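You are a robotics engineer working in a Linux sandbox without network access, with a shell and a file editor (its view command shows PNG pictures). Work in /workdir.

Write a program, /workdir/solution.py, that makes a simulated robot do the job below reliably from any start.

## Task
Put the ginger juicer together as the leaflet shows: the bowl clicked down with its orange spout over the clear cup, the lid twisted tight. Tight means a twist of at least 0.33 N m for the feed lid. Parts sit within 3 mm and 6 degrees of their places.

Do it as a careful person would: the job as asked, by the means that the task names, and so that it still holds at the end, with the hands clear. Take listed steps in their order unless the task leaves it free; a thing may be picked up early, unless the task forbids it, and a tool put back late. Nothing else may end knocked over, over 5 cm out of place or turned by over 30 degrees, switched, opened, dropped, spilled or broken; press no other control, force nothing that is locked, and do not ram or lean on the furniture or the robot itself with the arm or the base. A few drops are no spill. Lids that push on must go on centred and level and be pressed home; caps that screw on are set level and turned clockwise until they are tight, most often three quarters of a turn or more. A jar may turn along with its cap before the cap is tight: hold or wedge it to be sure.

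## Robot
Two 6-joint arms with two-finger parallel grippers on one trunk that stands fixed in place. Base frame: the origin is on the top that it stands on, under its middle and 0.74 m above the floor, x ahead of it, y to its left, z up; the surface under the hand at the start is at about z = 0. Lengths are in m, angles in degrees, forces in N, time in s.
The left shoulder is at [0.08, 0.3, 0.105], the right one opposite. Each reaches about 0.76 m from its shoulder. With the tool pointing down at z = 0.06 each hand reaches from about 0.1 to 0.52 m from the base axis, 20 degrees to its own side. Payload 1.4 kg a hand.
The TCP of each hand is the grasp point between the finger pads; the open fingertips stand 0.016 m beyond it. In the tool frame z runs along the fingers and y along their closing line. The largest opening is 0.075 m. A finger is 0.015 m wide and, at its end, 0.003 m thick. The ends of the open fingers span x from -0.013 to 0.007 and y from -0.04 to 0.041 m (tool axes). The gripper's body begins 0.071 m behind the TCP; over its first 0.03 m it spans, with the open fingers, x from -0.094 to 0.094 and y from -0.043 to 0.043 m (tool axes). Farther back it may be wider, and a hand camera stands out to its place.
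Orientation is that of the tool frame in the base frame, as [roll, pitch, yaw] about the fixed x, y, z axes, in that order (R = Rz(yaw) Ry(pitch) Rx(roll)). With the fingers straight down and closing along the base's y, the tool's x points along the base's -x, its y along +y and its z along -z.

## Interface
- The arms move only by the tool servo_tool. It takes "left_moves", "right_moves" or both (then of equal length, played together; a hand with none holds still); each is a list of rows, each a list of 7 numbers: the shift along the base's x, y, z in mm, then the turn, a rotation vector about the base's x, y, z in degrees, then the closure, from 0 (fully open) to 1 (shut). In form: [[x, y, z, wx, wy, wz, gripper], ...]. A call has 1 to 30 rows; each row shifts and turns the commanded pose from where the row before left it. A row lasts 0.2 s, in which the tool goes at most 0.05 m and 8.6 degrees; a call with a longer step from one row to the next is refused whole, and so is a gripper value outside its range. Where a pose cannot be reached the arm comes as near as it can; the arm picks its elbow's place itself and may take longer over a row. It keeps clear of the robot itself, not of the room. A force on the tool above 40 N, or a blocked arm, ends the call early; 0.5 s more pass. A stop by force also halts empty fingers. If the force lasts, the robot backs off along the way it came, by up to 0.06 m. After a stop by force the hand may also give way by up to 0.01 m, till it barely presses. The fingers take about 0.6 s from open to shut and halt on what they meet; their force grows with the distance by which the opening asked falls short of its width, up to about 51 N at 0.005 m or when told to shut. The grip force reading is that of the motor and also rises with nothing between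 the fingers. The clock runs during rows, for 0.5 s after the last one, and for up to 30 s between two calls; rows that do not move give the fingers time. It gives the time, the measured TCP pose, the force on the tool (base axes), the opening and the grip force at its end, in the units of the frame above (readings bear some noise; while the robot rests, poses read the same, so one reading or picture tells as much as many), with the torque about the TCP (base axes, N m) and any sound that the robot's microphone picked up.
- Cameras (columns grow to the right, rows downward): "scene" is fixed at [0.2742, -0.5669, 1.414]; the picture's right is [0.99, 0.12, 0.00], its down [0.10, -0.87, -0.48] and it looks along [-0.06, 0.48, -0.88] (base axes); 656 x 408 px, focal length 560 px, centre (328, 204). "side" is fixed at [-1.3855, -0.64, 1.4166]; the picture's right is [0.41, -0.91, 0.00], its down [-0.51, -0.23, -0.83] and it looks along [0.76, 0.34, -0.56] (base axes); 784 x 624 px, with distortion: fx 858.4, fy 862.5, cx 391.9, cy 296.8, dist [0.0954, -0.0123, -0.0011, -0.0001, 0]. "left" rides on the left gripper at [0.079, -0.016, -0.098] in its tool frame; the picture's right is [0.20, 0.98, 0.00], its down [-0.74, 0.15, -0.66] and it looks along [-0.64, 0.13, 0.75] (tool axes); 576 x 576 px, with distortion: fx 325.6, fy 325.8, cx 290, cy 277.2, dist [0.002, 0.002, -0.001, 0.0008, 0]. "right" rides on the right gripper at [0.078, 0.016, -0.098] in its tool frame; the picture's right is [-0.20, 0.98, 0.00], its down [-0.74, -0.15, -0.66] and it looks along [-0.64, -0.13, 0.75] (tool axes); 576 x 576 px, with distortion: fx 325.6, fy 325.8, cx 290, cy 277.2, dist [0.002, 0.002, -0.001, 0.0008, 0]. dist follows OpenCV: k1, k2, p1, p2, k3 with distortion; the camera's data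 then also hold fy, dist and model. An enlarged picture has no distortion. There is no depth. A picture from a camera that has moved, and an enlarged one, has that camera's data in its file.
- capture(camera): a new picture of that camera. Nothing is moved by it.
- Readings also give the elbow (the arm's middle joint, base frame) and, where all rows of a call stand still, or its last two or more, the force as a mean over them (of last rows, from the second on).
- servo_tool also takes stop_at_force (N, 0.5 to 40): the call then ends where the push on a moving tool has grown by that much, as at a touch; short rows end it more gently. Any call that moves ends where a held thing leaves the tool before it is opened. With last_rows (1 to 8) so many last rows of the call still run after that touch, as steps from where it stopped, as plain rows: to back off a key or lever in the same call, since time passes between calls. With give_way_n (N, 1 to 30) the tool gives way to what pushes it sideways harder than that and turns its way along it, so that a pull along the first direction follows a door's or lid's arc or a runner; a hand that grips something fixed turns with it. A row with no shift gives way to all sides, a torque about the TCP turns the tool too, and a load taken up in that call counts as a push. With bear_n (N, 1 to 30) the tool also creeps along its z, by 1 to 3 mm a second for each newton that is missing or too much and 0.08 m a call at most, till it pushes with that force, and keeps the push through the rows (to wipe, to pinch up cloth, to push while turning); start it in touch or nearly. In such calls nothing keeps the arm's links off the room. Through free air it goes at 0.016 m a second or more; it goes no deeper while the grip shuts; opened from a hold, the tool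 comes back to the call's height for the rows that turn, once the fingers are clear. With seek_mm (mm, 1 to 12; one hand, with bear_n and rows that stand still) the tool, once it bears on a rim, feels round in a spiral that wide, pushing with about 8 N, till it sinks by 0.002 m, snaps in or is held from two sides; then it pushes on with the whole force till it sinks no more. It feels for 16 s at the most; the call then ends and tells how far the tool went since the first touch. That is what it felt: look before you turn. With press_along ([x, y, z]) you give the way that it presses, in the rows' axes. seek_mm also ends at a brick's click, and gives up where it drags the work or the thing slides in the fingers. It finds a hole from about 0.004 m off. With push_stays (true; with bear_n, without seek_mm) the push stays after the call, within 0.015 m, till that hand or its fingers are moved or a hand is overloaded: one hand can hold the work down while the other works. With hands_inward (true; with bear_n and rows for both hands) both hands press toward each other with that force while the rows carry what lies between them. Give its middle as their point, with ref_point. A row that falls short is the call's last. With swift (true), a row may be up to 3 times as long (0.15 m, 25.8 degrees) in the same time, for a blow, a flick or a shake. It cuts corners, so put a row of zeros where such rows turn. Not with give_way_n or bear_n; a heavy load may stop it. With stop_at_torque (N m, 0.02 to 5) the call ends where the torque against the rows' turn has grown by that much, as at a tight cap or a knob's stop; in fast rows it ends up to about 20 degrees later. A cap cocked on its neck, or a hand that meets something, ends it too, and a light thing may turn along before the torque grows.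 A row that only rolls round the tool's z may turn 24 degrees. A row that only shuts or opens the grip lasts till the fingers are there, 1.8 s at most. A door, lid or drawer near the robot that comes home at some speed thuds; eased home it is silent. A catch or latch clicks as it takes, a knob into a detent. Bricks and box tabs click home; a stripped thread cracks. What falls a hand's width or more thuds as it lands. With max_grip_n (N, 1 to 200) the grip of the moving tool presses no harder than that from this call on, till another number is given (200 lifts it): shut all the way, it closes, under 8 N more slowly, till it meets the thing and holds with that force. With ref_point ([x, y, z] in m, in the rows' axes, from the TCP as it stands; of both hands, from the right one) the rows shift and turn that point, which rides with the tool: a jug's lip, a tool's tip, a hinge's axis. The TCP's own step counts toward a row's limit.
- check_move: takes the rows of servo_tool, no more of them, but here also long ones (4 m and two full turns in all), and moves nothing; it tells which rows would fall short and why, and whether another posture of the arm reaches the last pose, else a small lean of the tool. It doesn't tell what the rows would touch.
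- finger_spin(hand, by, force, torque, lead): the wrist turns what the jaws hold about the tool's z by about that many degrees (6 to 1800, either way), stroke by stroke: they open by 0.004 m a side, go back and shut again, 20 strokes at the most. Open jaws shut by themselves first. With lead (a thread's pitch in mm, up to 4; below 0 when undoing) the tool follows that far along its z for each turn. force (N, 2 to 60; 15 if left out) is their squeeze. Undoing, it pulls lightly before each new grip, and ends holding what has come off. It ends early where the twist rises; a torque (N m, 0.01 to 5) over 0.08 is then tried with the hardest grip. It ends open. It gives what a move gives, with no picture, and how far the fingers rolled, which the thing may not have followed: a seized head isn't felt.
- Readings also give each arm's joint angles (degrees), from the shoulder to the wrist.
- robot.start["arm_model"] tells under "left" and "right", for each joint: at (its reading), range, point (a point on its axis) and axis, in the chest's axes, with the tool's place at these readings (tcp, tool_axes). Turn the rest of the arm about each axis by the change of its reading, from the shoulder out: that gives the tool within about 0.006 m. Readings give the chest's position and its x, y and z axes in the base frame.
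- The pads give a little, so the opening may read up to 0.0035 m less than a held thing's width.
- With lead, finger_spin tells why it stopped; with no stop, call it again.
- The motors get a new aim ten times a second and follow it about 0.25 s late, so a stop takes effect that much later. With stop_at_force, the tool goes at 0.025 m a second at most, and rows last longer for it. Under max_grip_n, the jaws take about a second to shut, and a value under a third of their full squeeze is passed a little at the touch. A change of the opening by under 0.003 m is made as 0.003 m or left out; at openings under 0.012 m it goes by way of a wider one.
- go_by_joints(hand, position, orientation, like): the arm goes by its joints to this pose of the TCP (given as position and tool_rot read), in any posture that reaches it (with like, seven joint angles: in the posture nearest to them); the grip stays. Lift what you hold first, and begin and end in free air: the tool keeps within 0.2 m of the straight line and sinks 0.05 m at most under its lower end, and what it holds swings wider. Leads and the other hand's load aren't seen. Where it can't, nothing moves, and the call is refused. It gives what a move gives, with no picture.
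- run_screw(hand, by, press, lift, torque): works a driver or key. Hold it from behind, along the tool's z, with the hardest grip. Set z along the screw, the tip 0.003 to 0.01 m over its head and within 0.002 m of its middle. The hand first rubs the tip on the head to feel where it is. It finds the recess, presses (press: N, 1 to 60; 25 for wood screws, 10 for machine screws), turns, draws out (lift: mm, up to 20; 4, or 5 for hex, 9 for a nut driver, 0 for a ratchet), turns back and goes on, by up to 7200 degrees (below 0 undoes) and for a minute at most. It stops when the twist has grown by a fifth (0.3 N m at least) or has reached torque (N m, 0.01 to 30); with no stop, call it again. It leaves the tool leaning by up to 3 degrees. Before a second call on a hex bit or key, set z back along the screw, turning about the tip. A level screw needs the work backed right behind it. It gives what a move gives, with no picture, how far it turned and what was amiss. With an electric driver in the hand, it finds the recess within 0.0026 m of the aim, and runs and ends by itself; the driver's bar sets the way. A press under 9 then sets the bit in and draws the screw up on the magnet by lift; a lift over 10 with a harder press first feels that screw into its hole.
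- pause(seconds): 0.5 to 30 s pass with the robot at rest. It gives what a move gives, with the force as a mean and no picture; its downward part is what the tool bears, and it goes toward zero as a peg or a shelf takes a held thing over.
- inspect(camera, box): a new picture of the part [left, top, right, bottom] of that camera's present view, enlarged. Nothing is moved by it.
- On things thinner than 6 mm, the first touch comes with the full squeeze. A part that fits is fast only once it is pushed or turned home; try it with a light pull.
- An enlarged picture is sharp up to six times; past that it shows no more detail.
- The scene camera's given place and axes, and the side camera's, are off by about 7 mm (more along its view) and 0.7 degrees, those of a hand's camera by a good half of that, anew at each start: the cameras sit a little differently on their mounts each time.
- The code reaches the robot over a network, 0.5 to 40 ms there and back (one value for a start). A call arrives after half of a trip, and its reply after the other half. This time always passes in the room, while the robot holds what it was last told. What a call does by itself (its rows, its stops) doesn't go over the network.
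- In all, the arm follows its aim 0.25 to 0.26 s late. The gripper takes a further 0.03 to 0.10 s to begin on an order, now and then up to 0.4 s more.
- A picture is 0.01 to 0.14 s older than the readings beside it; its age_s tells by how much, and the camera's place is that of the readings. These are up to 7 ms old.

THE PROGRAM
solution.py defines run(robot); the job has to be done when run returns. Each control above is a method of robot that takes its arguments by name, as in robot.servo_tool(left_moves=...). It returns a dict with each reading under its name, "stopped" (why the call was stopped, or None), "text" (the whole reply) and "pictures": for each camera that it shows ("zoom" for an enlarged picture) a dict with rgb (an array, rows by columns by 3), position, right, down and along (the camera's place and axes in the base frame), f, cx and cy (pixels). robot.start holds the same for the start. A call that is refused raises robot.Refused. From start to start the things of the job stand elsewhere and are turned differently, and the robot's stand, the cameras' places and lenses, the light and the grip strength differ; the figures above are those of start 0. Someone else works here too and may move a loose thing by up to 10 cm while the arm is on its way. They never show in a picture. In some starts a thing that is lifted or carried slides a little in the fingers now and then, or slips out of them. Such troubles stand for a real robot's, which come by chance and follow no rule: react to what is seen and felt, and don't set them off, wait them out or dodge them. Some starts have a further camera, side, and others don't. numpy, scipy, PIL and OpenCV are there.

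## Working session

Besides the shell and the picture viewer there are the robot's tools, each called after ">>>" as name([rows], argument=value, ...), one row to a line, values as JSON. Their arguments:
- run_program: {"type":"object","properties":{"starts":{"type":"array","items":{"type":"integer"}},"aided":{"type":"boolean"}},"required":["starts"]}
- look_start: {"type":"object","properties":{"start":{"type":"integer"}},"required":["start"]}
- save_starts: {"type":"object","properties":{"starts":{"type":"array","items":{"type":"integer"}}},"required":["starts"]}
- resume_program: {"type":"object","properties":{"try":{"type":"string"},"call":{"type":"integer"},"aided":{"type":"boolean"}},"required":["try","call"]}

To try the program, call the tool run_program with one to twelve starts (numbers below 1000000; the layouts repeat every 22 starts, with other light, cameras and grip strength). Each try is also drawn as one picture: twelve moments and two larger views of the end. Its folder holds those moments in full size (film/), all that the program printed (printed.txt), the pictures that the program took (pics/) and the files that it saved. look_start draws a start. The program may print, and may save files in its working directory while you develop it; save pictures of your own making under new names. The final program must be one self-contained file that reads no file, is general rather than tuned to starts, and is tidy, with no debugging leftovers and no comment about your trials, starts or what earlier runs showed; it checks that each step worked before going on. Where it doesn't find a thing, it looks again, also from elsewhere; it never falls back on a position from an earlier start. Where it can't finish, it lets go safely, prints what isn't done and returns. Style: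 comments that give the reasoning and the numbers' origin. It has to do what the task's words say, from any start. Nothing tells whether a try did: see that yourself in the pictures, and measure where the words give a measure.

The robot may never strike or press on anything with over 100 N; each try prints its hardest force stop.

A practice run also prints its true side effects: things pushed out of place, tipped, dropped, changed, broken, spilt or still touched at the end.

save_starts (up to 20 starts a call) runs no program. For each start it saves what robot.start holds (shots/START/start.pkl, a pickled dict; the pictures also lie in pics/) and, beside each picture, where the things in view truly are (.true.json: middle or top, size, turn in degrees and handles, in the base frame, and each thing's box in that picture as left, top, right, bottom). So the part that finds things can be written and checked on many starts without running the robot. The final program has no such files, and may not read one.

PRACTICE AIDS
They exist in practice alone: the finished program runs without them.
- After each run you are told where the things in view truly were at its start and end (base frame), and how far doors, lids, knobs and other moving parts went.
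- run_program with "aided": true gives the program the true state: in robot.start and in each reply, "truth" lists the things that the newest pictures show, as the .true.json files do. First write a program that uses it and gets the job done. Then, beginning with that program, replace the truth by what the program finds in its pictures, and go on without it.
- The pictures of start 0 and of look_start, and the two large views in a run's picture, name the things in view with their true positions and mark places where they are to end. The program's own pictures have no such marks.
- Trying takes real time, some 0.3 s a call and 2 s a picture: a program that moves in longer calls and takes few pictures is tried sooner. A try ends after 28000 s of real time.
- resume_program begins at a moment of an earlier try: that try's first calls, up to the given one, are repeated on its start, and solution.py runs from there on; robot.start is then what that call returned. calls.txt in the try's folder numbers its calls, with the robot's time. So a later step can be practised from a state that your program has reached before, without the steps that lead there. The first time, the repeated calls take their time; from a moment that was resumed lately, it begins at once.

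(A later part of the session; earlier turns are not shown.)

```bash
cd /workdir/src; cat p4_arm.py; cat dev.py x3.py x4.py go.sh build.sh
```

```text
# ---------------------------------------------------------------------------------------------
# An arm: where it truly is, and how to make its soft joints go somewhere
# ---------------------------------------------------------------------------------------------

# Each joint is a spring from its reading to its command. The rates (N m/rad) come from pressing
# on the table; SLACK is how far friction lets a joint trail its command.
STIFFNESS = np.array([80, 80, 80, 10, 10, 10])
SLACK = np.array([0.33, 0.70, 0.80, 0.85, 0.62, 0.52]) * DEG
# The arm model's unknowns and their usual sizes: six joint zeros, the gripper's seat, the foot's seat.
ERROR_SIZES = np.r_[np.array([1.5, 1.5, 1.5, 3, 3, 3]) * DEG, spread(4, 0.5), spread(8, 1.0)]
SLIDE_MARGIN = 12 * MM  # a carried part may slide this far in the fingers between two looks at it


class Arm:
    def __init__(self, robot, name):
        self.robot, self.name, self.side = robot, name, 1 if name == "left" else -1
        self.errors = np.zeros(len(ERROR_SIZES))
        self.mount = camera_mount(self.side)
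        self.heard = ""
        self.read(robot.start)
        self.window = View(robot.start["pictures"][name], self)  # tells what the fingers leave of the camera's view
        self.window.blank_out(FULL_WIDTH, np.zeros((0, 4)))
        self.command = self.q.copy()
        self.closure, self.grip_force = 0.0, 200
        self.held, self.grip = None, None  # the name of the part in the hand, its frame in the tool's
        self.lead = np.array([-SLACK, SLACK])  # command less reading while a joint runs down or up

    def read(self, reply):
        # The tool's pose is given with finer figures than the joints are.
        R = Rotation.from_euler("xyz", reply[self.name + "_tool_rot"], degrees=True).as_matrix()
        self.q = posture_for(self.side, frame(R, reply[self.name + "_position"]))
        self.width = reply[self.name + "_width"]
        self.force, self.moment = np.array(reply[self.name + "_wrist_force"]), np.array(reply[self.name + "_moment"])
        self.heard += "".join(line for line in reply["text"].splitlines() if line.startswith("heard"))

    def seats(self):
        at_foot = frame(p=foot(self.side))
        return at_foot @ twist(self.errors[12:]) @ inverse(at_foot), twist(self.errors[6:12])

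    def links(self, q):
        under, beyond = self.seats()
        *arm, tool = (under @ T for T in link_frames(self.side, q + self.errors[:6]))
        return *arm, tool @ beyond

    def tool(self, q=None):
        return self.links(self.q if q is None else q)[-1]

    def camera(self, q=None):
        return self.tool(q) @ self.mount

    def load(self):
        """The frame of the held part."""
        return self.tool() @ self.grip

    def posture(self, tool):
        """The readings at which the tool truly is at this frame."""
        under, beyond = self.seats()
        return posture_for(self.side, inverse(under) @ tool @ inverse(beyond)) - self.errors[:6]

    def balls(self, q, hand):
        """The centres and radii of the links' balls, then of the given ones of the hand."""
        groups = (*LINK_BALLS, hand)
        centres = np.concatenate([carry(T, balls[:, :3]) for T, balls in zip(self.links(q), groups)], -2)
        return centres, np.concatenate([balls[:, 3] for balls in groups])

    def hand(self, width=None, held=None, grip=None):
        """The balls of the gripper and of what it holds: as they are, unless told otherwise."""
        if width is None:
            width, held, grip = self.width, self.held, self.grip
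        balls = hand_balls(self.side, width)
        if held:
            load = carry(grip, points_on(BULK[held]))
            balls = np.vstack([balls, np.c_[load, np.full(len(load), SLIDE_MARGIN)]])
        return balls

    def bend(self, q, force, point):
        """How far the commands must lie beyond q for the hand to push with force at point (tool frame)."""
        moved = carry(self.tool(q[..., None, :] + 1e-4 * np.eye(7, 6)), point[None])[..., 0, :]
        return (moved[..., :6, :] - moved[..., 6:, :]) @ force / 1e-4 / STIFFNESS

    def play(self, commands, rest=0, pace=1.0):
        """Runs through commanded postures, then stands for `rest` rows of 0.2 s."""
        path = [self.command]
        for goal in commands:
            probe = link_frames(self.side, np.linspace(path[-1], goal, 11))[-1]
            rate = 10 * untwist(inverse(probe[:-1]) @ probe[1:])
            # 30 mm and 6 degrees a row are two thirds of what is allowed.
            count = max(length(rate[:, :3]).max() / (30 * MM), length(rate[:, 3:]).max() / (6 * DEG)) / pace
            path += list(np.linspace(path[-1], goal, int(count) + 2)[1:])
        path = np.array(path + [path[-1]] * rest)
        T = link_frames(self.side, path)[-1]
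        turns = Rotation.from_matrix(T[1:, :3, :3] @ np.swapaxes(T[:-1, :3, :3], 1, 2)).as_rotvec()
        rows = np.c_[np.diff(T[:, :3, 3], axis=0) / MM, turns / DEG, np.full(len(turns), self.closure)]
        for first in range(0, len(rows), 30):
            reply = self.robot.servo_tool(**{self.name + "_moves": rows[first:first + 30].tolist()},
                                          max_grip_n=self.grip_force)
            self.read(reply)
            self.command = path[min(first + 30, len(rows))]
            if reply["stopped"] or "out of reach" in reply["text"]:
                self.take_stock(reply)
                raise Trouble(f"the {self.name} arm was stopped: {reply['stopped'] or 'out of reach'}")
        return reply

    def take_stock(self, reply):
        """Rows count from the commanded pose, which no reading tells; this sets it to the present one."""
        self.command = self.q.copy()
        try:
            self.read(self.robot.go_by_joints(hand=self.name, position=reply[self.name + "_position"],
                                              orientation=reply[self.name + "_tool_rot"],
                                              like=reply[self.name + "_joint angles"]))
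        except self.robot.Refused:
            pass  # after a stop the command lies near the present pose anyway

    def glide(self, postures, push=0.0, learn=True, rest=4, pace=1.0):
        """Follows postures closely by commanding each joint ahead by its friction and its load.

        push (N) is a further downward force at the held part's axis, or at the fingertips.
        """
        path = np.vstack([self.q, postures])
        steps = np.diff(path, axis=0)
        # A joint with next to nothing to do is left stuck in the middle of its slack.
        way = np.sign(steps) * (abs(path[-1] - path[0]) + abs(steps) > 0.12 * DEG)
        lead = np.where(way == 0, self.lead.mean(0), np.where(way > 0, self.lead[1], self.lead[0]))
        point = self.grip[:3, 3] if self.held else np.array([0, 0, FINGER[0, 0]])
        weight = PARTS[self.held].weight if self.held else 0.0
        lead = lead + self.bend(path[1:], (weight - push) * UP, point)
        # At the start and at each corner, a row only takes up the slack, so that all joints set off together.
        corner = np.r_[True, (unit(steps[1:]) * unit(steps[:-1])).sum(1) < 0.9]
        commands = np.stack([path[:-1] + lead, path[1:] + lead], 1)[np.c_[corner, np.ones_like(corner)]]
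        reply = self.play(commands, rest, pace)
        if learn:
            # A joint stops 0.2 degrees to either side by chance, so only part of a miss is learnt.
            miss = np.clip(path[-1] - self.q, -0.7 * DEG, 0.7 * DEG) * (abs(path[-1] - path[0]) > 0.4 * DEG)
            self.lead += miss * np.where([way[-1] < 0, way[-1] > 0], 0.35, 0.15)
        return reply

    def line(self, goal, step=8 * MM):
        """Postures along the straight way to a tool frame."""
        start = self.tool()
        way = untwist(inverse(start) @ goal)
        count = int(max(length(way[:3]) / step, length(way[3:]) / (3 * DEG))) + 1
        postures = self.posture(start @ twist(np.outer(np.arange(1, count + 1) / count, way)))
        if (joint_room(postures) < -2 * DEG).any():
            raise NoWay(f"the {self.name} arm cannot go straight to {goal[:3, 3].round(3)}")
        return postures

    def over(self, tool, height):
        """The posture straight over a tool frame: at this height, or as near to it as the joints allow."""
        postures = self.posture(raised(tool, np.linspace(1, 0, 21) * height))
        return postures[np.minimum(joint_room(postures), 3 * DEG).argmax()]

    def carry_to(self, pose, **options):
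        self.glide(self.line(pose @ inverse(self.grip)), **options)

    def holds(self):
        """Whether the opening is still that of the held part; the pads give by up to 3.5 mm."""
        expected = PARTS[self.held].width * MM
        return max(expected - 3.5 * MM, 1.2 * MM) < self.width < expected + 4 * MM

    def open_to(self, width):
        self.closure = float(np.clip(1 - width / FULL_WIDTH, 0, 1))
        self.play([], rest=6)

    def shut(self, force):
        self.closure, self.grip_force = 1.0, force
        self.play([], rest=9)


# ---------------------------------------------------------------------------------------------
# Keeping clear
# ---------------------------------------------------------------------------------------------

# The robot's own stand: each arm's foot, the camera mast, and all behind it, where the mast leans.
STAND = np.array([(60, 300, 0, 48, 0, 130), (60, -300, 0, 48, 0, 130), (0, 0, 0, 52, 0, 90),
                  (-20, 0, 0, 45, 0, 300), (-290, 0, 0, 260, 0, 900)]) * MM
# What stands over 0.6 m from the base is not surveyed; a press of 0.16 m may be among it.
NEIGHBOURS = np.array([(0, 0, 600, 2000, 0, 170)]) * MM
# The loose things are at most 0.10 m tall. Travel stays above that, so that it does not matter
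# if someone has moved one; only straight ways up and down go lower.
DECK = 0.10
TRAVEL_MARGIN = 15 * MM
PARKED = np.array([-50, 5, 75, 60, 90, 0]) * DEG  # high and swung outward, clear of the other arm's work


class Room:
    """What one arm has to keep clear of."""

    def __init__(self, arm, other, poses, floor=0.0):
        self.arm, self.floor, self.leaflet = arm, floor, poses.get("leaflet")
        self.tubes = self.bulk_of(poses)
        self.pits = np.zeros((0, 2))  # places around which the floor is lowered to the table
        self.others = np.zeros((0, 3)), np.zeros(0)
        if other:
            self.add(other, other.q, other.hand())

    @staticmethod
    def bulk_of(poses):
        """All tubes, each as a point on its axis, that axis, and its radii and ends."""
        groups = [(STAND, np.eye(4))] + [(BULK[name], T) for name, T in poses.items() if name in BULK]
        if "base" in poses:
            groups.append((NEIGHBOURS, poses["base"]))
        return np.vstack([np.c_[carry(T, tubes[:, :3] * [1, 1, 0]), np.tile(T[:3, 2], (len(tubes), 1)), tubes[:, 2:]]
                          for tubes, T in groups])

    def add(self, other, q, hand):
        """Adds the other arm in a posture; its small balls are thinned out and grown to match."""
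        centres, radii = other.balls(q, hand)
        _, kept = np.unique(np.c_[np.round(centres / (25 * MM)), radii], axis=0, return_index=True)
        self.others = (np.vstack([self.others[0], centres[kept]]),
                       np.r_[self.others[1], np.maximum(radii[kept], 12 * MM)])

    @staticmethod
    def distance(points, tubes):
        origins, axes, (inner, outer, low, high) = tubes[:, :3], tubes[:, 3:6], tubes[:, 6:].T
        z = points @ axes.T - (origins * axes).sum(1)
        radius = np.sqrt(np.maximum(squared_distances(points, origins) - z * z, 0))
        across = np.maximum(radius - outer, np.where(inner > 0, inner - radius, -1))
        along = np.maximum(z - high, low - z)
        outside = np.hypot(np.maximum(across, 0), np.maximum(along, 0))
        return (outside + np.minimum(np.maximum(across, along), 0)).min(-1)

    def distance_to_leaflet(self, points):
        """The leaflet is a tent. Until it is found, all that is far out and as low counts as one."""
        height = LEAFLET_SLOPE * MM * np.cos(LEAFLET_LEAN)
        if self.leaflet is None:
            return np.maximum(0.48 - points[..., 0], points[..., 2] - height)
        x, y, z = np.moveaxis(carry(inverse(self.leaflet), points), -1, 0)
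        beside = np.minimum(abs(y) - LEAFLET_WIDTH * MM / 2, 0.47 - abs(y))  # the next one in the row may follow
        return np.maximum(np.maximum(z * np.sin(LEAFLET_LEAN) - x * np.cos(LEAFLET_LEAN), z - height), beside)

    @staticmethod
    def distance_to_balls(points, centres, radii):
        return (np.sqrt(squared_distances(points, centres)) - radii).min(-1, initial=1.0)

    def clearance(self, postures, hand):
        """The least gap in each of the postures; negative where it is out of the joints' range."""
        gaps = np.full(len(postures), -1.0)
        valid = np.flatnonzero(joint_room(postures) > -2 * DEG)
        upper = len(LINK_BALLS[0])
        for chunk in np.array_split(valid, len(valid) // 100 + 1):
            centres, radii = self.arm.balls(postures[chunk], hand)
            # The robot's own guard stops an arm up to 35 mm short of the other one.
            gap = np.minimum(self.distance_to_balls(centres, *self.others) - 35 * MM, self.distance_to_leaflet(centres))
            # The upper arm stands on its foot and cannot come down onto anything.
            rest = centres[:, upper:]
            in_pit = (length(rest[..., None, :2] - self.pits) < 0.13).any(-1)
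            height = rest[..., 2] - np.where(in_pit, 0, self.floor)
            gap[:, upper:] = np.minimum(gap[:, upper:], np.minimum(self.distance(rest, self.tubes), height))
            own = self.distance_to_balls(centres[:, -len(hand):], centres[:, :upper + 1], radii[:upper + 1])
            gap[:, -len(hand):] = np.minimum(gap[:, -len(hand):], own)
            gaps[chunk] = (gap - radii).min(-1)
        return gaps

    def route(self, goal, rng):
        """Waypoints from the arm's posture to goal: two random trees that grow toward each other."""
        arm, hand = self.arm, self.arm.hand()
        ends = np.array([arm.q, goal])
        # An end under the floor lies at a spot that has just been looked at.
        low = carry(arm.tool(ends), hand[:, :3])[..., 2].min(1) < self.floor + TRAVEL_MARGIN
        self.pits = arm.tool(ends)[low, :2, 3]
        margin = min(TRAVEL_MARGIN, self.clearance(ends, hand).min() - 2 * MM)
        steepest = max(25 * DEG, lean(arm.load()) + 10 * DEG) if arm.held else None  # a part that lay is righted

        def farthest(start, end):
            """The last posture before anything is in the way, and whether that is the end."""
            way = np.linspace(start, end, int(abs(end - start).max() / (1.5 * DEG)) + 2)
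            good = self.clearance(way, hand) > margin
            if arm.held:
                good &= lean(arm.tool(way) @ arm.grip) < steepest
            return (end, True) if good.all() else (way[max(good.argmin() - 3, 0)], False)

        trees = [[[ends[0]]], [[ends[1]]]]  # each node is kept as the whole way from its root
        target = goal
        for count in range(300):
            near = [min(tree, key=lambda way: length(way[-1] - target)) for tree in trees]
            reached = [farthest(way[-1], target) for way in near]
            if all(done for _, done in reached):
                way = near[0] + [target] + near[1][::-1]
                waypoints, at = [], 0
                while at < len(way) - 1:
                    at = next(k for k in range(len(way) - 1, at, -1) if k == at + 1 or farthest(way[at], way[k])[1])
                    waypoints.append(way[at])
                return np.array(waypoints)
            for tree, way, (q, _) in zip(trees, near, reached):
                tree.append(way + [q])
            target = self.random_posture(ends, hand, min(0.3 + count / 60, 2.0), margin, rng)
        raise NoWay(f"no free way for the {arm.name} arm")

    def random_posture(self, ends, hand, boldness, margin, rng):
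        arm = self.arm
        q = ends[0] + rng.random((30, 1)) * (ends[1] - ends[0]) + rng.normal(size=(30, 6)) * 20 * DEG * boldness
        if arm.held:
            part = arm.tool(q) @ arm.grip
            q = arm.posture(frame(spin(2, heading(part)), part[:, :3, 3]) @ inverse(arm.grip))
        q = q[(joint_room(q) > 3 * DEG) & (self.clearance(q, hand) > margin)]
        return q[0] if len(q) else ends[1]


# ======================================= DEV ==========================================
import pickle, time, os, sys
np.set_printoptions(precision=2, suppress=True, linewidth=200)
NAMES={'pulp cup':'pulp cup','juice cup':'juice cup','wiper cage':'cage','cone strainer':'strainer','juicer auger':'auger','juicer pusher':'pusher','juicer bowl':'bowl','feed lid':'lid','juicer base':'base'}
class Spy:
    def __init__(s, robot, n=0): s.robot, s.start, s.n, s.truth, s.last = robot, robot.start, n, {}, None
    def __getattr__(s, k):
        f = getattr(s.robot, k)
        if not callable(f) or k == 'Refused': return f
        def call(**kw):
            r = f(**kw); s.n += 1; s.last = r if 'left_position' in r else s.last
            with open('log.txt', 'a') as o:
                o.write(f"--- {s.n} {k} " + ' '.join(f"{a}={len(b) if a.endswith('moves') else b}" for a, b in kw.items()) + ' by ' + '<'.join(sys._getframe(i).f_code.co_name for i in range(1, 5)) + '\n')
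                if k not in ('capture', 'inspect'):
                    o.write('\n'.join(l for l in r['text'].splitlines() if not l.startswith(('chest', 'left_elbow', 'right_elbow', 'truth'))) + '\n')
            for t in r.get('truth') or ():
                nm = NAMES.get(t['name'], t['name']); old = s.truth.get(nm)
                if old and JOB and nm not in s.__dict__.setdefault('handled', set()) | {a.held for a in JOB.arms} and length(np.subtract(old[1]['centre'], t['centre'])) > .004:
                    print(f"MOVED {nm} between {old[0]} and {s.n}: {old[1]['centre']} -> {t['centre']} tilt {t['tilt']} mounted {nm in JOB.mounted}")
                s.truth[nm] = (s.n, t)
                if JOB and nm not in {a.held for a in JOB.arms}: s.__dict__.setdefault('handled', set()).discard(nm)
            if JOB: s.__dict__.setdefault('handled', set()).update(a.held for a in JOB.arms)
            if r.get('stopped'): print(f'  [{s.n}] STOPPED', r['stopped'])
            for line in r['text'].splitlines():
                if any(w in line.lower() for w in ('sound', 'click', 'thud', 'crack', 'heard')): print(f'  [{s.n}] {line}')
            return r
        return call
def dots(im, uv, c=(255, 0, 255), r=6):
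    for p in uv: cv2.circle(im, (int(p[0] * 8), int(p[1] * 8)), r, c, -1, cv2.LINE_AA, 3)
def overlay(v, poses, names, step=0.005):
    im = np.ascontiguousarray(v.image[..., ::-1].clip(0, 255).astype(np.uint8))
    for n, c in zip(names, [(255, 0, 255), (255, 255, 0), (0, 255, 0), (0, 255, 255), (0, 0, 255), (255, 0, 0)] * 3):
        P, *_ = outline(n, poses, v.camera, step); uv = v.project(carry(inverse(v.camera) @ poses[n], P)); dots(im, uv[v.shows(uv)], c)
    return im
JOB = None; KEEP = True
def rel(T):
    """pose relative to base in world-like axes, mm / deg"""
    b = JOB.poses['base']; R = spin(2, heading(b) + np.pi / 2); p = R.T @ (T - b)[:3, 3]; z = R.T @ T[:3, 2]
    return f"({p[0]/MM:.1f},{p[1]/MM:.1f},{p[2]/MM:.1f}) lean({z[0]/DEG:.1f},{z[1]/DEG:.1f}) yaw {wrap(heading(T)-heading(b))/DEG:.1f}"
def true_rel(name):
    tr = JOB.robot.truth
    if name not in tr or 'base' not in tr: return ''
    n, t = tr[name]; b = tr['base'][1]
    return f"| true[{n}] ({(t['centre'][0]-b['centre'][0])/MM:.0f},{(t['centre'][1]-b['centre'][1])/MM:.0f},{t['foot_top_z'][0]/MM:.0f}..{t['foot_top_z'][1]/MM:.0f}) tilt {t['tilt']} yaw {wrap((t['yaw']-b['yaw'])*DEG)/DEG:.0f}"
_fit = fit
def fit(views, poses, loose, anchors=(), **k):
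    r = _fit(views, poses, loose, anchors, **k)
    callers = [sys._getframe(i).f_code.co_name for i in (1, 2, 3, 4)]; caller = next(c for c in callers if c not in ('<listcomp>', 'measure', '<genexpr>'))
    if caller not in ('refined', 'find', 'fits', 'seek') and JOB:
        n = JOB.robot.n
        for name in loose:
            if name not in BULK or (len(loose) > 1 and r.seen[name] < 0.3): continue
            d = untwist(inverse(poses[name]) @ r.poses[name])
            print(f"  [{n}] {caller} {name} {rel(r.poses[name])} sup {r.support[name]:.2f}/{r.seen[name]:.1f} moved {length(d[:3])/MM:.1f}mm {length(d[3:])/DEG:.1f}d",
                  ' '.join(f"{a}:{r.support[a]:.2f}/{r.seen[a]:.1f}" for a in anchors), true_rel(name))
        cv2.imwrite(f'fit_{n:04d}.jpg', np.hstack([overlay(v, r.poses, [*loose, *anchors]) for v in views[-3:]]))
        if KEEP and caller in ('watch', 'sits') and 'lid' in loose:
            pickle.dump(dict(views=[pack(v) for v in views],
                             poses=poses, loose=loose, anchors=anchors, k=k, arms=[(a.errors, a.mount) for a in JOB.arms], result=r.poses, truth=dict(JOB.robot.truth)), open(f'fit_{n:04d}.pkl', 'wb'))
    return r
_find = find
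def pack(v): return dict(arm=v.arm.name, q=v.q, image=v.image.astype(np.float16), focal=v.focal, centre=v.centre, distortion=v.distortion, free=np.packbits(v.free))
def find(views, name, known, area, fallen=False):
    p = _find(views, name, known, area, fallen)
    if p is None or fallen:
        pickle.dump(dict(views=[pack(v) for v in views], poses=known, name=name, area=area, arms=[(a.errors, a.mount) for a in JOB.arms], truth=dict(JOB.robot.truth)), open(f'find_{JOB.robot.n:04d}.pkl', 'wb'))
    print(('MOVED: ' if fallen else '') + f'  [{JOB.robot.n}] find {name} in {len(views)} views:', 'NONE' if p is None else rel(p), true_rel(name))
    return p
_play = Arm.play
def play(self, commands, *a, **k):
    with open('log.txt', 'a') as o: o.write(f"=== play {self.name} from {self.command / DEG} via {len(commands)}: " + ' '.join(str(np.round(c / DEG, 1)) for c in list(commands)[-4:]) + '\n')
    return _play(self, commands, *a, **k)
Arm.play = play
_glide = Arm.glide
def glide(self, postures, *a, **k):
    reply = _glide(self, postures, *a, **k)
    d = (self.tool() - self.tool(postures[-1]))[:3, 3] / MM
    with open('log.txt', 'a') as o: o.write(f"=== MISS {self.name} {self.held} {(self.q - postures[-1]) / DEG} mm {d} lead {self.lead.ravel() / DEG}\n")
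    return reply
Arm.glide = glide
def checkpoint(label, **extra):
    j = JOB; n = j.robot.n
    arms = [{k: v for k, v in vars(a).items() if k not in ('robot', 'window')} for a in j.arms]
    pickle.dump(dict(n=n, arms=arms, job={k: v for k, v in vars(j).items() if k not in ('robot', 'arms', 'views', 'sightings')}, packed=[pack(v) for v in j.views] if len(j.views) > 10 else [], truth=j.robot.truth, extra=extra), open(f'state_{n}.pkl', 'wb'))
    print(f'== checkpoint {label}: call {n}')
def begin(robot, state=None):
    global JOB
    spy = Spy(robot); extra = {}
    if state:
        spy.start = dict(robot.start)
        if len(spy.start.get('pictures') or {}) < 2 or 'left' not in spy.start['pictures'] or 'right' not in spy.start['pictures']:
            spy.start['pictures'] = pickle.load(open('/workdir/shots/0/start.pkl', 'rb'))['pictures']
        if 'left_position' not in spy.start: spy.start.update({k: v for k, v in robot.pause(seconds=0.5).items() if k != 'pictures'}); spy.n += 1
    JOB = Job(spy)
    if state:
        D = pickle.load(open(state, 'rb')); spy.n += D['n']; spy.truth = D['truth']; vars(JOB).update(D['job']); extra = D['extra']
        for a, d in zip(JOB.arms, D['arms']): vars(a).update(d)
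        for d in D.get('packed', ()):
            v = View.__new__(View); v.__dict__.update(d); v.arm = JOB.arms[d['arm'] == 'right']; v.image = d['image'].astype(np.float32)
            v.free = np.unpackbits(d['free'])[:v.image[..., 0].size].reshape(v.image.shape[:2]); v.fields = {}; JOB.views.append(v)
    return JOB, extra
def force(arm):
    r = JOB.robot.last
    return f"F {np.array(r[arm.name+'_wrist_force'])} M {np.array(r[arm.name+'_moment'])} w {arm.width/MM:.1f} g {r[arm.name+'_finger_force']}"
import builtins, traceback
def print(*a, **k):
    with open('dbg.txt', 'a') as o: builtins.print(*a, **k, file=o)
    if str(a[0]).startswith(('Trying', 'Not done', 'The juicer', 'MOVED')) or 'STOPPED' in str(a[0:2]): builtins.print(f'[{JOB.robot.n}]', *a)
_co = Job.carry_out
def carry_out(self, text, step):
    if text in getattr(self, 'did', ()): return True
    r = _co(self, text, step)
    if r and 'clear' not in text: self.did = getattr(self, 'did', ()) + (text,)
    if 'base' in text: pickle.dump(dict(views=[pack(v) for v in self.views], poses=self.poses, arms=[(a.errors, a.mount) for a in JOB.arms], truth=dict(JOB.robot.truth)), open('survey.pkl', 'wb'))
    checkpoint(text + f' cpu {time.process_time():.0f}'); return r
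Job.carry_out = carry_out
_run = run
def run(robot):
    global Job
    job, extra = begin(robot, STATE); J = Job
    job.__class__ = J; Job = lambda robot: job
    try: _run(robot)
    except Exception as e:
        print(traceback.format_exc()); builtins.print('CRASH', repr(e))
    finally: Job = J
# fault injection: parts are let slip at a random point of their carry
DROP_RATE = 0.6
PLAN = {}
_getattr = Spy.__getattr__
def spy_getattr(s, k):
    call = _getattr(s, k)
    if k != 'servo_tool': return call
    def servo(**kw):
        if not PLAN:
            rng = np.random.default_rng(int(abs(np.sum(s.start['left_position']) + 3 * np.sum(s.start['right_position'])) * 1e4) + s.n)
            PLAN.update({n: rng.uniform(30, 620) if rng.random() < (DROP_RATE if n in ('bowl', 'cage', 'lid') else 1.3 * DROP_RATE) else 1e9 for n in PARTS})
        for a in JOB.arms:
            rows = np.array(kw.get(a.name + '_moves', []))
            if len(rows) and a.held and a.held not in JOB.mounted and a.closure == 1:
                steps = np.cumsum(length(rows[:, :3]))
                if PLAN[a.held] < steps[-1]:
                    k = int(np.argmax(steps > PLAN[a.held])); PLAN[a.held] = 1e9
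                    rows = rows[:k + 3]; rows[k:, 6] = max(0, 1 - (a.width + 0.016) / FULL_WIDTH)
                    call(**{a.name + '_moves': rows.tolist()})
                    r = call(**{a.name + '_moves': [[0, 0, 0, 0, 0, 0, rows[-1, 6]]] * 4}); a.read(r); T = a.load()
                    r = dict(call(**{a.name + '_moves': [[0, 0, 0, 0, 0, 0, 1]] * 8}, max_grip_n=a.grip_force))
                    print(f'MOVED: let {a.held} slip at {rel(T)}, width now {r[a.name + "_width"]}')
                    r['stopped'] = 'injected slip'
                    return r
                PLAN[a.held] -= steps[-1]
        return call(**kw)
    return servo
Spy.__getattr__ = spy_getattr
#!/bin/sh
# usage: [X=x4.py] go.sh [run call]
cd /workdir/src; ./build.sh dev.py x3.py $X; if [ -n "$1" ]; then echo "STATE = '$(ls /workdir/runs/$1*/state_$2.pkl)'" >> ../solution.py; else echo "STATE = None" >> ../solution.py; fi; tail -1 ../solution.py
#!/bin/sh
cd /workdir/src; cat p[0-9]*.py "$@" > ../solution.py; python3 -c "import ast,sys; ast.parse(open('../solution.py').read())"
```

```bash
cd /workdir/src; cat t22.py; sed -n 1,40p dv.py; for d in ../runs/039*; do echo $d; ls $d | grep -E 'find_|state_' | tr '\n' ' '; echo; grep -E 'MOVED|Trying' $d/dbg.txt | head -12 | cut -c1-190; done; df -h /workdir | tail -1
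```

```text
from dv import *
def true_pose(D,name):
    """true pose from tilt & yaw is ambiguous: give the middle"""
    t=D['truth'][name][1]; b=D['truth']['base'][1]
    return carry(D['poses']['base']@inverse(frame(spin(2,b['yaw']*DEG),[*b['centre'][:2],0])),np.array([t['centre']]))[0]
if __name__=='__main__':
    ims=[]
    for f in sys.argv[1:]:
        D=unpack(f); m=true_pose(D,D['name'])
        for v in D['views'][:6]:
            uv=v.project(carry(inverse(v.camera),m[None]))[0]
            im=cv2.copyMakeBorder(v.image[...,::-1].clip(0,255).astype(np.uint8),400,400,400,400,cv2.BORDER_CONSTANT)
            u,w=np.clip(uv,0,576).astype(int)+400; ims.append(cv2.resize(im[w-90:w+90,u-90:u+90],(250,250)))
        while len(ims)%6: ims.append(ims[0]*0)
    sheet(ims,6)
import sys,pickle,time,glob,json; sys.path.insert(0,'/workdir')
from solution import *
from builtins import print
np.set_printoptions(precision=3, suppress=True, linewidth=220)
class Fake:
    Refused=KeyboardInterrupt
    def __init__(s,start): s.start=start
def dots(im,uv,c=(255,0,255),r=6):
    for p in uv: cv2.circle(im,(int(p[0]*8),int(p[1]*8)),r,c,-1,cv2.LINE_AA,3)
def draw(v,poses,names=None,step=0.004,mask=True):
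    im=np.ascontiguousarray(v.image[...,::-1].clip(0,255).astype(np.uint8))
    if mask: im[cv2.morphologyEx(v.free,cv2.MORPH_GRADIENT,np.ones((2,2),np.uint8))>0]=(255,128,0)
    for n in names or poses:
        P,*_=outline(n,poses,v.camera,step); uv=v.project(carry(inverse(v.camera)@poses[n],P)); dots(im,uv[v.shows(uv)])
    return im
def sheet(ims,cols,path='/tmp/a.png',size=None):
    if size: ims=[cv2.resize(i,(size,size*i.shape[0]//i.shape[1]),interpolation=cv2.INTER_AREA) for i in ims]
    ims=list(ims)
    while len(ims)%cols: ims.append(np.zeros_like(ims[0]))
    cv2.imwrite(path,np.vstack([np.hstack(ims[i:i+cols]) for i in range(0,len(ims),cols)]))
NAMES={'pulp cup':'pulp cup','juice cup':'juice cup','wiper cage':'cage','cone strainer':'strainer','juicer auger':'auger','juicer pusher':'pusher','juicer bowl':'bowl','feed lid':'lid','juicer base':'base','juicer leaflet':'leaflet'}
def truth(start):
    TR={t['name']:t for f in glob.glob(f'/workdir/shots/{start%22}/pics/*.true.json') for t in json.load(open(f))['things']}
    o={NAMES[n]:frame(spin(2,TR[n]['yaw']*DEG),[*TR[n]['centre'][:2],0]) for n in NAMES if n in TR}
    o['leaflet']=turned(o['leaflet'],np.pi/2)@frame(p=(-.090,0,0)); return o
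class Sim:
    """kinematic stand-in for the robot"""
    def __init__(s,start):
        s.start=start; s.T={h:frame(Rotation.from_euler('xyz',start[h+'_tool_rot'],degrees=True).as_matrix(),start[h+'_position']) for h in ('left','right')}
        s.w={h:.075 for h in s.T}; s.calls=0; s.rows=0; s.pics=0
    def servo_tool(s,left_moves=None,right_moves=None,**k):
        s.calls+=1
        for h,m in (('left',left_moves),('right',right_moves)):
            for r in m or ():
                r=np.array(r); assert length(r[:3])<50 and length(r[3:6])<8.6,r; s.rows+=1
                s.T[h]=frame(Rotation.from_rotvec(r[3:6]*DEG).as_matrix()@s.T[h][:3,:3],s.T[h][:3,3]+r[:3]*MM); s.w[h]=.075*(1-r[6])
        o={'stopped':None,'text':''}
        for h in s.T: o.update({h+'_position':s.T[h][:3,3],h+'_tool_rot':Rotation.from_matrix(s.T[h][:3,:3]).as_euler('xyz',degrees=True),h+'_width':s.w[h]})
        return o
    def capture(s,camera): s.pics+=1; return s.start
../runs/039_start82
find_0108.pkl state_111.pkl state_73.pkl 
MOVED: let juice cup slip at (27.4,-139.2,227.2) lean(-0.1,-0.0) yaw 97.7, width now 0.0
Trying to set the juice cup in its place: the right arm was stopped: injected slip.
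MOVED:   [108] find juice cup in 3 views: (-155.2,-14.2,16.3) lean(57.1,-0.2) yaw 89.6 | true[108] (-72,-151,-12..78) tilt 98 yaw -155
Trying to set the juice cup in its place: no grip is free for the juice cup.
Trying to set the juice cup in its place: no grip is free for the juice cup.
Trying to set the juice cup in its place: no grip is free for the juice cup.
Trying to set the juice cup in its place: no grip is free for the juice cup.
Trying to set the juice cup in its place: no grip is free for the juice cup.
Trying to set the juice cup in its place: no grip is free for the juice cup.
Trying to set the juice cup in its place: no grip is free for the juice cup.
../runs/039_start85
find_0157.pkl find_0175.pkl find_0192.pkl find_0281.pkl find_0295.pkl state_118.pkl state_245.pkl state_297.pkl state_74.pkl 
MOVED: let pulp cup slip at (0.8,105.7,127.6) lean(0.1,0.1) yaw 119.8, width now 0.0
Trying to set the pulp cup in its place: the left arm was stopped: injected slip.
MOVED:   [157] find pulp cup in 3 views: (-8.1,118.1,19.3) lean(2.7,-4.8) yaw -0.1 | true[157] (-2,109,11..98) tilt 6 yaw 136
MOVED:   [175] find lid in 4 views: (106.0,-344.9,0.1) lean(-0.0,0.0) yaw 89.5 | true[175] (106,-346,0..100) tilt 0 yaw 94
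MOVED:   [192] find lid in 4 views: (105.8,-345.2,0.1) lean(-0.0,0.0) yaw 89.5 | true[192] (106,-346,0..100) tilt 0 yaw 94
MOVED: let bowl slip at (4.8,8.1,188.5) lean(-0.4,1.2) yaw -0.6, width now 0.0
Trying to set the bowl in its place: the left arm was stopped: injected slip.
MOVED:   [281] find bowl in 3 views: NONE | true[281] (80,163,-46..162) tilt 91 yaw -15
MOVED:   [295] find bowl in 7 views: (47.4,172.2,59.1) lean(55.1,-15.8) yaw -15.6 | true[295] (80,163,-46..162) tilt 91 yaw -15
Trying to set the bowl in its place: no grip is free for the bowl.
Trying to set the bowl in its place: no grip is free for the bowl.
Trying to set the bowl in its place: no grip is free for the bowl.
../runs/039_start88
find_0264.pkl find_0356.pkl find_0370.pkl find_0387.pkl find_0403.pkl state_116.pkl state_168.pkl state_217.pkl state_228.pkl state_317.pkl state_73.pkl state_865.pkl 
MOVED: let cage slip at (-83.3,241.5,164.5) lean(1.4,0.4) yaw 86.4, width now 0.0
Trying to set the cage in its place: the left arm was stopped: injected slip.
MOVED:   [264] find cage in 3 views: (-133.2,201.1,0.1) lean(-0.0,-0.0) yaw 90.6 | true[264] (-133,202,0..70) tilt 0 yaw -115
MOVED: let strainer slip at (1.7,-7.1,225.3) lean(-0.4,0.4) yaw 70.1, width now 0.0
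Trying to set the strainer in its place: the left arm was stopped: injected slip.
MOVED:   [356] find strainer in 3 views: NONE | true[356] (-151,-324,0..80) tilt 180 yaw -132
MOVED:   [370] find strainer in 7 views: NONE | true[370] (-151,-324,0..80) tilt 180 yaw -132
MOVED:   [387] find strainer in 11 views: NONE | true[387] (-151,-324,0..80) tilt 180 yaw -132
MOVED:   [403] find strainer in 15 views: NONE | true[403] (-151,-324,0..80) tilt 180 yaw -132
MOVED:   [419] find strainer in 19 views: NONE | true[419] (-151,-324,0..80) tilt 180 yaw -132
MOVED:   [433] find strainer in 23 views: NONE | true[433] (-151,-324,0..80) tilt 180 yaw -132
Trying to set the strainer in its place: the strainer is not to be seen.
../runs/039_start89
find_0106.pkl find_0120.pkl find_0134.pkl find_0149.pkl find_0164.pkl state_699.pkl state_701.pkl state_73.pkl 
MOVED: let juice cup slip at (-143.6,196.5,88.6) lean(-0.7,-0.7) yaw 89.3, width now 0.0
Trying to set the juice cup in its place: the right arm was stopped: injected slip.
MOVED:   [106] find juice cup in 3 views: NONE | true[106] (-141,119,-13..68) tilt 88 yaw 95
MOVED:   [120] find juice cup in 7 views: NONE | true[120] (-141,119,-13..68) tilt 88 yaw 95
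MOVED:   [134] find juice cup in 11 views: NONE | true[134] (-141,119,-13..68) tilt 88 yaw 95
MOVED:   [149] find juice cup in 15 views: NONE | true[149] (-141,119,-13..68) tilt 88 yaw 95
MOVED:   [164] find juice cup in 19 views: NONE | true[164] (-141,119,-13..68) tilt 88 yaw 95
MOVED:   [179] find juice cup in 23 views: NONE | true[179] (-141,119,-13..68) tilt 88 yaw 95
Trying to set the juice cup in its place: the juice cup is not to be seen.
MOVED:   [181] find juice cup in 23 views: NONE | true[181] (-141,119,-13..68) tilt 88 yaw 95
MOVED:   [190] find juice cup in 26 views: NONE | true[190] (-141,119,-13..68) tilt 88 yaw 95
MOVED:   [205] find juice cup in 30 views: NONE | true[205] (-141,119,-13..68) tilt 88 yaw 95
../runs/039_start90
find_0206.pkl state_171.pkl state_208.pkl state_72.pkl 
MOVED: let juice cup slip at (1.6,-106.1,16.0) lean(-0.4,-0.2) yaw 30.1, width now 0.0551
Trying to set the juice cup in its place: the right arm was stopped: injected slip.
MOVED: let pulp cup slip at (138.3,41.2,91.9) lean(-0.2,-0.0) yaw 89.8, width now 0.0
Trying to set the pulp cup in its place: the left arm was stopped: injected slip.
MOVED:   [206] find pulp cup in 3 views: (70.7,105.7,33.1) lean(48.7,-28.8) yaw -120.5 | true[206] (105,87,-5..66) tilt 83 yaw 99
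Trying to set the pulp cup in its place: no grip is free for the pulp cup.
Trying to set the pulp cup in its place: no grip is free for the pulp cup.
Trying to set the pulp cup in its place: no grip is free for the pulp cup.
Trying to set the pulp cup in its place: no grip is free for the pulp cup.
Trying to set the pulp cup in its place: no grip is free for the pulp cup.
Trying to set the pulp cup in its place: no grip is free for the pulp cup.
Trying to set the pulp cup in its place: no grip is free for the pulp cup.
../runs/039_start91
find_0162.pkl find_0197.pkl find_0211.pkl find_0227.pkl find_0243.pkl state_120.pkl state_245.pkl state_76.pkl 
MOVED pulp cup between 134 and 135: [0.102, -0.172, 0.04] -> [0.152, -0.191, 0.04] tilt 0 mounted False
Trying to set the pulp cup in its place: the pulp cup is no longer where it was.
MOVED:   [162] find pulp cup in 4 views: (-179.2,-236.9,-0.1) lean(0.0,0.0) yaw 89.5 | true[162] (-178,-236,0..80) tilt 0 yaw 67
MOVED: let pulp cup slip at (39.5,-80.4,168.4) lean(-0.2,-0.2) yaw 126.1, width now 0.0
Trying to set the pulp cup in its place: the left arm was stopped: injected slip.
MOVED:   [197] find pulp cup in 3 views: NONE | true[197] (-4,-131,92..172) tilt 0 yaw 94
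MOVED:   [211] find pulp cup in 7 views: NONE | true[211] (-4,-131,92..172) tilt 0 yaw 94
MOVED:   [227] find pulp cup in 11 views: NONE | true[227] (-4,-131,92..172) tilt 0 yaw 94
MOVED:   [243] find pulp cup in 15 views: (-55.2,42.0,18.9) lean(20.8,53.4) yaw -44.5 | true[243] (-4,-131,92..172) tilt 0 yaw 94
Trying to set the pulp cup in its place: no grip is free for the pulp cup.
Trying to set the pulp cup in its place: no grip is free for the pulp cup.
Trying to set the pulp cup in its place: no grip is free for the pulp cup.
/dev/vda        252G  8.7G   73G  11% /
```

```bash
cd /workdir/runs; for d in 036* 037* 038*; do echo "$d: $(grep -hE 'Trying|thud|MOVED' $d/dbg.txt | cut -c1-170 | head -6 | tr '\n' '|')"; done
```

```text
036_start48: 
036_start61: 
036_start62: 
036_start66: Trying to set the auger in its place: the left arm was stopped: stopped in row 9 (left hand): the held thing left the tool; the commanded pose is now the measured one.|Trying to twist the lid tight: no free way for the left arm.|Trying to twist the lid tight: no free way for the left arm.|
037_start67: Trying to set the strainer in its place: the fingers came down on the strainer.|MOVED auger between 369 and 370: [0.461, -0.077, 0.041] -> [0.481, -0.137, 0.041] tilt 0 mounted False|Trying to set the auger in its place: the auger is no longer where it was.|
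037_start68: 
037_start69: 
037_start71: Trying to set the auger in its place: the fingers came down on the auger.|
037_start72: MOVED pusher between 31 and 32: [0.164, 0.037, 0.042] -> [0.108, 0.117, 0.042] tilt 0 mounted False|
037_start73:   [249] heard: thud|Trying to set the bowl in its place: the left arm was stopped: stopped in row 23 (left hand): the held thing left the tool; the commanded pose is now the measured one.|Trying to twist the lid tight: the lid is no longer where it was.|Trying to twist the lid tight: the lid is no longer where it was.|Trying to twist the lid tight: the lid is no longer where it was.|Trying to twist the lid tight: the lid is no longer where it was.|
037_start74: 
037_start75: 
038_start76: MOVED juice cup between 84 and 85: [0.175, 0.116, 0.04] -> [0.106, 0.153, 0.04] tilt 0 mounted False|Trying to set the juice cup in its place: the juice cup is no longer where it was.|Trying to set the lid in its place: the right arm did not get where it was sent.|
038_start77: 
038_start78: 
038_start79: 
038_start80: MOVED pulp cup between 132 and 133: [0.115, -0.068, 0.04] -> [0.103, -0.006, 0.04] tilt 0 mounted False|Trying to set the pulp cup in its place: the pulp cup is no longer where it was.|
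038_start81: 
```

```bash
cd /workdir/runs; grep -nE -B6 -A10 'left the tool' 036_start66/dbg.txt | cut -c1-200 | head -40; grep -nE -B6 -A10 'left the tool' 037_start73/dbg.txt | cut -c1-200 | head -40; ls; grep -l 'left the tool' */printed.txt */log.txt 2>/dev/null
```

```text
85-SITS strainer 1.4896651142122683 -0.5371885973867452 0.6854198163152466 0.4482963302431132
86-== checkpoint set the strainer in its place cpu 130: call 314
87-PLAN auger left 50 None
88-  [325] look_again auger (140.1,-117.0,-0.4) lean(-0.1,0.0) yaw 90.8 sup 0.49/1.0 moved 3.0mm 0.1d  | true[325] (137,-119,0..82) tilt 0 yaw -9
89-  [325] look_again lid (158.1,-330.0,1.9) lean(-0.0,0.1) yaw 90.8 sup 0.68/0.5 moved 2.0mm 0.1d  | true[325] (159,-330,0..100) tilt 0 yaw 91
90-  [331] reach auger (138.2,-119.7,2.8) lean(-0.9,0.2) yaw 90.8 sup 0.59/0.9 moved 4.4mm 0.9d  | true[331] (137,-119,0..82) tilt 0 yaw -9
91:  [334] STOPPED stopped in row 9 (left hand): the held thing left the tool; the commanded pose is now the measured one
92:Trying to set the auger in its place: the left arm was stopped: stopped in row 9 (left hand): the held thing left the tool; the commanded pose is now the measured one.
93-  [350] find auger in 3 views: (138.1,-124.6,-0.0) lean(-0.0,0.0) yaw 90.8 | true[350] (137,-124,0..82) tilt 0 yaw -10
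94-PLAN auger left 50 None
95-  [357] look_again auger (140.5,-122.7,-1.5) lean(-0.1,0.0) yaw 90.8 sup 0.42/1.0 moved 3.4mm 0.1d  | true[357] (137,-124,0..82) tilt 0 yaw -10
96-  [363] reach auger (138.4,-124.7,3.2) lean(-1.1,0.4) yaw 90.8 sup 0.56/0.9 moved 4.3mm 1.2d  | true[363] (137,-124,0..82) tilt 0 yaw -10
97-  [368] watch auger (138.9,-120.4,130.7) lean(-2.4,1.9) yaw 90.9 sup 0.63/0.8 moved 2.5mm 0.4d  | true[368] (135,-121,127..212) tilt 2 yaw -11
98-  [375] watch auger (-2.1,-0.8,222.0) lean(-0.8,0.6) yaw 39.8 sup 0.61/0.8 moved 0.2mm 0.1d  | true[375] (-5,1,221..304) tilt 0 yaw -62
99-  [380] watch auger (-3.2,1.1,169.7) lean(0.1,-0.4) yaw 39.8 sup 0.58/1.3 moved 3.4mm 1.2d base:0.49/0.4 bowl:0.55/1.4 cage:0.50/1.6 | true[380] (-4,1,170..252) tilt 1 yaw -63
100-  [380] watch auger (7.7,-3.3,168.3) lean(0.5,0.5) yaw 39.8 sup 0.28/1.4 moved 3.5mm 2.0d base:0.49/0.4 bowl:0.54/1.4 cage:0.50/1.6 | true[380] (-4,1,170..252) tilt 1 yaw -63
101-  [385] watch auger (-1.1,-0.5,157.0) lean(-0.5,-0.0) yaw 40.1 sup 0.55/1.3 moved 1.5mm 0.3d base:0.49/0.4 bowl:0.53/1.5 cage:0.51/1.6 | true[385] (-1,-1,157..240) tilt 1 yaw -63
102-  [385] watch auger (0.3,-1.0,157.0) lean(-0.9,0.1) yaw 40.1 sup 0.56/1.3 moved 4.0mm 0.3d base:0.49/0.4 bowl:0.53/1.5 cage:0.51/1.6 | true[385] (-1,-1,157..240) tilt 1 yaw -63
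62-== checkpoint set the pulp cup in its place cpu 292: call 229
63-PLAN bowl left 30 [0.44 0.38]
64-  [237] look_again bowl (77.1,278.5,-0.5) lean(-0.0,-0.1) yaw -172.3 sup 0.52/1.0 moved 1.4mm 0.3d  | true[237] (78,277,0..66) tilt 0 yaw -171
65-  [243] reach bowl (76.4,278.3,-0.1) lean(-0.0,-0.0) yaw -172.5 sup 0.59/0.8 moved 0.7mm 0.1d  | true[243] (78,277,0..66) tilt 0 yaw -171
66-  [248] watch bowl (74.3,281.1,117.7) lean(-1.9,1.1) yaw -173.7 sup 0.44/0.7 moved 4.1mm 3.2d  | true[248] (74,280,113..189) tilt 2 yaw -170
67-  [248] watch bowl (74.2,281.4,117.6) lean(-1.9,1.1) yaw -171.6 sup 0.48/0.7 moved 2.4mm 3.0d  | true[248] (74,280,113..189) tilt 2 yaw -170
68:  [249] STOPPED stopped in row 23 (left hand): the held thing left the tool; the commanded pose is now the measured one
69-  [249] heard: thud
70:Trying to set the bowl in its place: the left arm was stopped: stopped in row 23 (left hand): the held thing left the tool; the commanded pose is now the measured one.
71-  [263] find bowl in 3 views: (87.0,335.5,-0.7) lean(-0.0,0.0) yaw 119.9 | true[263] (86,335,0..66) tilt 0 yaw 120
72-PLAN bowl left 30 None
73-  [270] look_again bowl (85.9,335.2,-0.3) lean(-0.0,-0.0) yaw 122.4 sup 0.45/1.0 moved 1.2mm 2.4d  | true[270] (86,335,0..66) tilt 0 yaw 120
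74-  [276] reach bowl (85.5,334.8,0.6) lean(-0.1,-0.1) yaw 120.6 sup 0.54/0.8 moved 0.8mm 1.7d  | true[276] (86,335,0..66) tilt 0 yaw 120
75-  [281] watch bowl (89.4,339.2,119.6) lean(0.7,-1.0) yaw 123.5 sup 0.44/0.8 moved 5.1mm 3.1d  | true[281] (89,336,118..187) tilt 1 yaw 116
76-  [281] watch bowl (89.8,339.4,119.5) lean(0.5,-1.0) yaw 117.8 sup 0.45/0.8 moved 1.4mm 3.2d  | true[281] (89,336,118..187) tilt 1 yaw 116
77-  [288] watch bowl (0.6,-1.4,169.8) lean(0.2,0.4) yaw -5.3 sup 0.33/0.8 moved 0.8mm 5.5d  | true[288] (0,1,169..236) tilt 0 yaw -7
78-  [293] watch bowl (-1.0,0.8,151.6) lean(0.5,-1.1) yaw -1.1 sup 0.43/1.6 moved 2.3mm 1.3d base:0.64/0.8 | true[293] (0,1,149..220) tilt 1 yaw -2
79-GATE bowl 0 -1.8
80-  [299] watch bowl (-0.7,-0.6,129.6) lean(0.4,0.0) yaw -0.3 sup 0.39/1.5 moved 1.6mm 0.6d base:0.58/0.8 | true[299] (0,0,129..196) tilt 0 yaw -1
002_start0
003_start7
004_start8
005_start10
005_start3
005_start9
006_start8
007_start17
008_start0
008_start5
009_start0
009_start5
010_start5
011_start5
012_start23
012_start29
012_start35
012_start39
013_start25
014_start25
015_start25
016_start25
017_start25
018_start25
019_start25
020_start25
021_start25
022_start25
023_start25
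024_start25
025_start25
026_start25
027_start25
028_start25
029_start25
030_start25
031_start25
032_start25
033_start25
034_start25
035_start44
035_start45
035_start48
035_start61
036_start48
036_start61
036_start62
036_start66
037_start67
037_start68
037_start69
037_start71
037_start72
037_start73
037_start74
037_start75
038_start76
038_start77
038_start78
038_start79
038_start80
038_start81
039_start82
039_start85
039_start88
039_start89
039_start90
039_start91
028_start25/printed.txt
036_start66/printed.txt
037_start73/printed.txt
028_start25/log.txt
036_start66/log.txt
037_start73/log.txt
```

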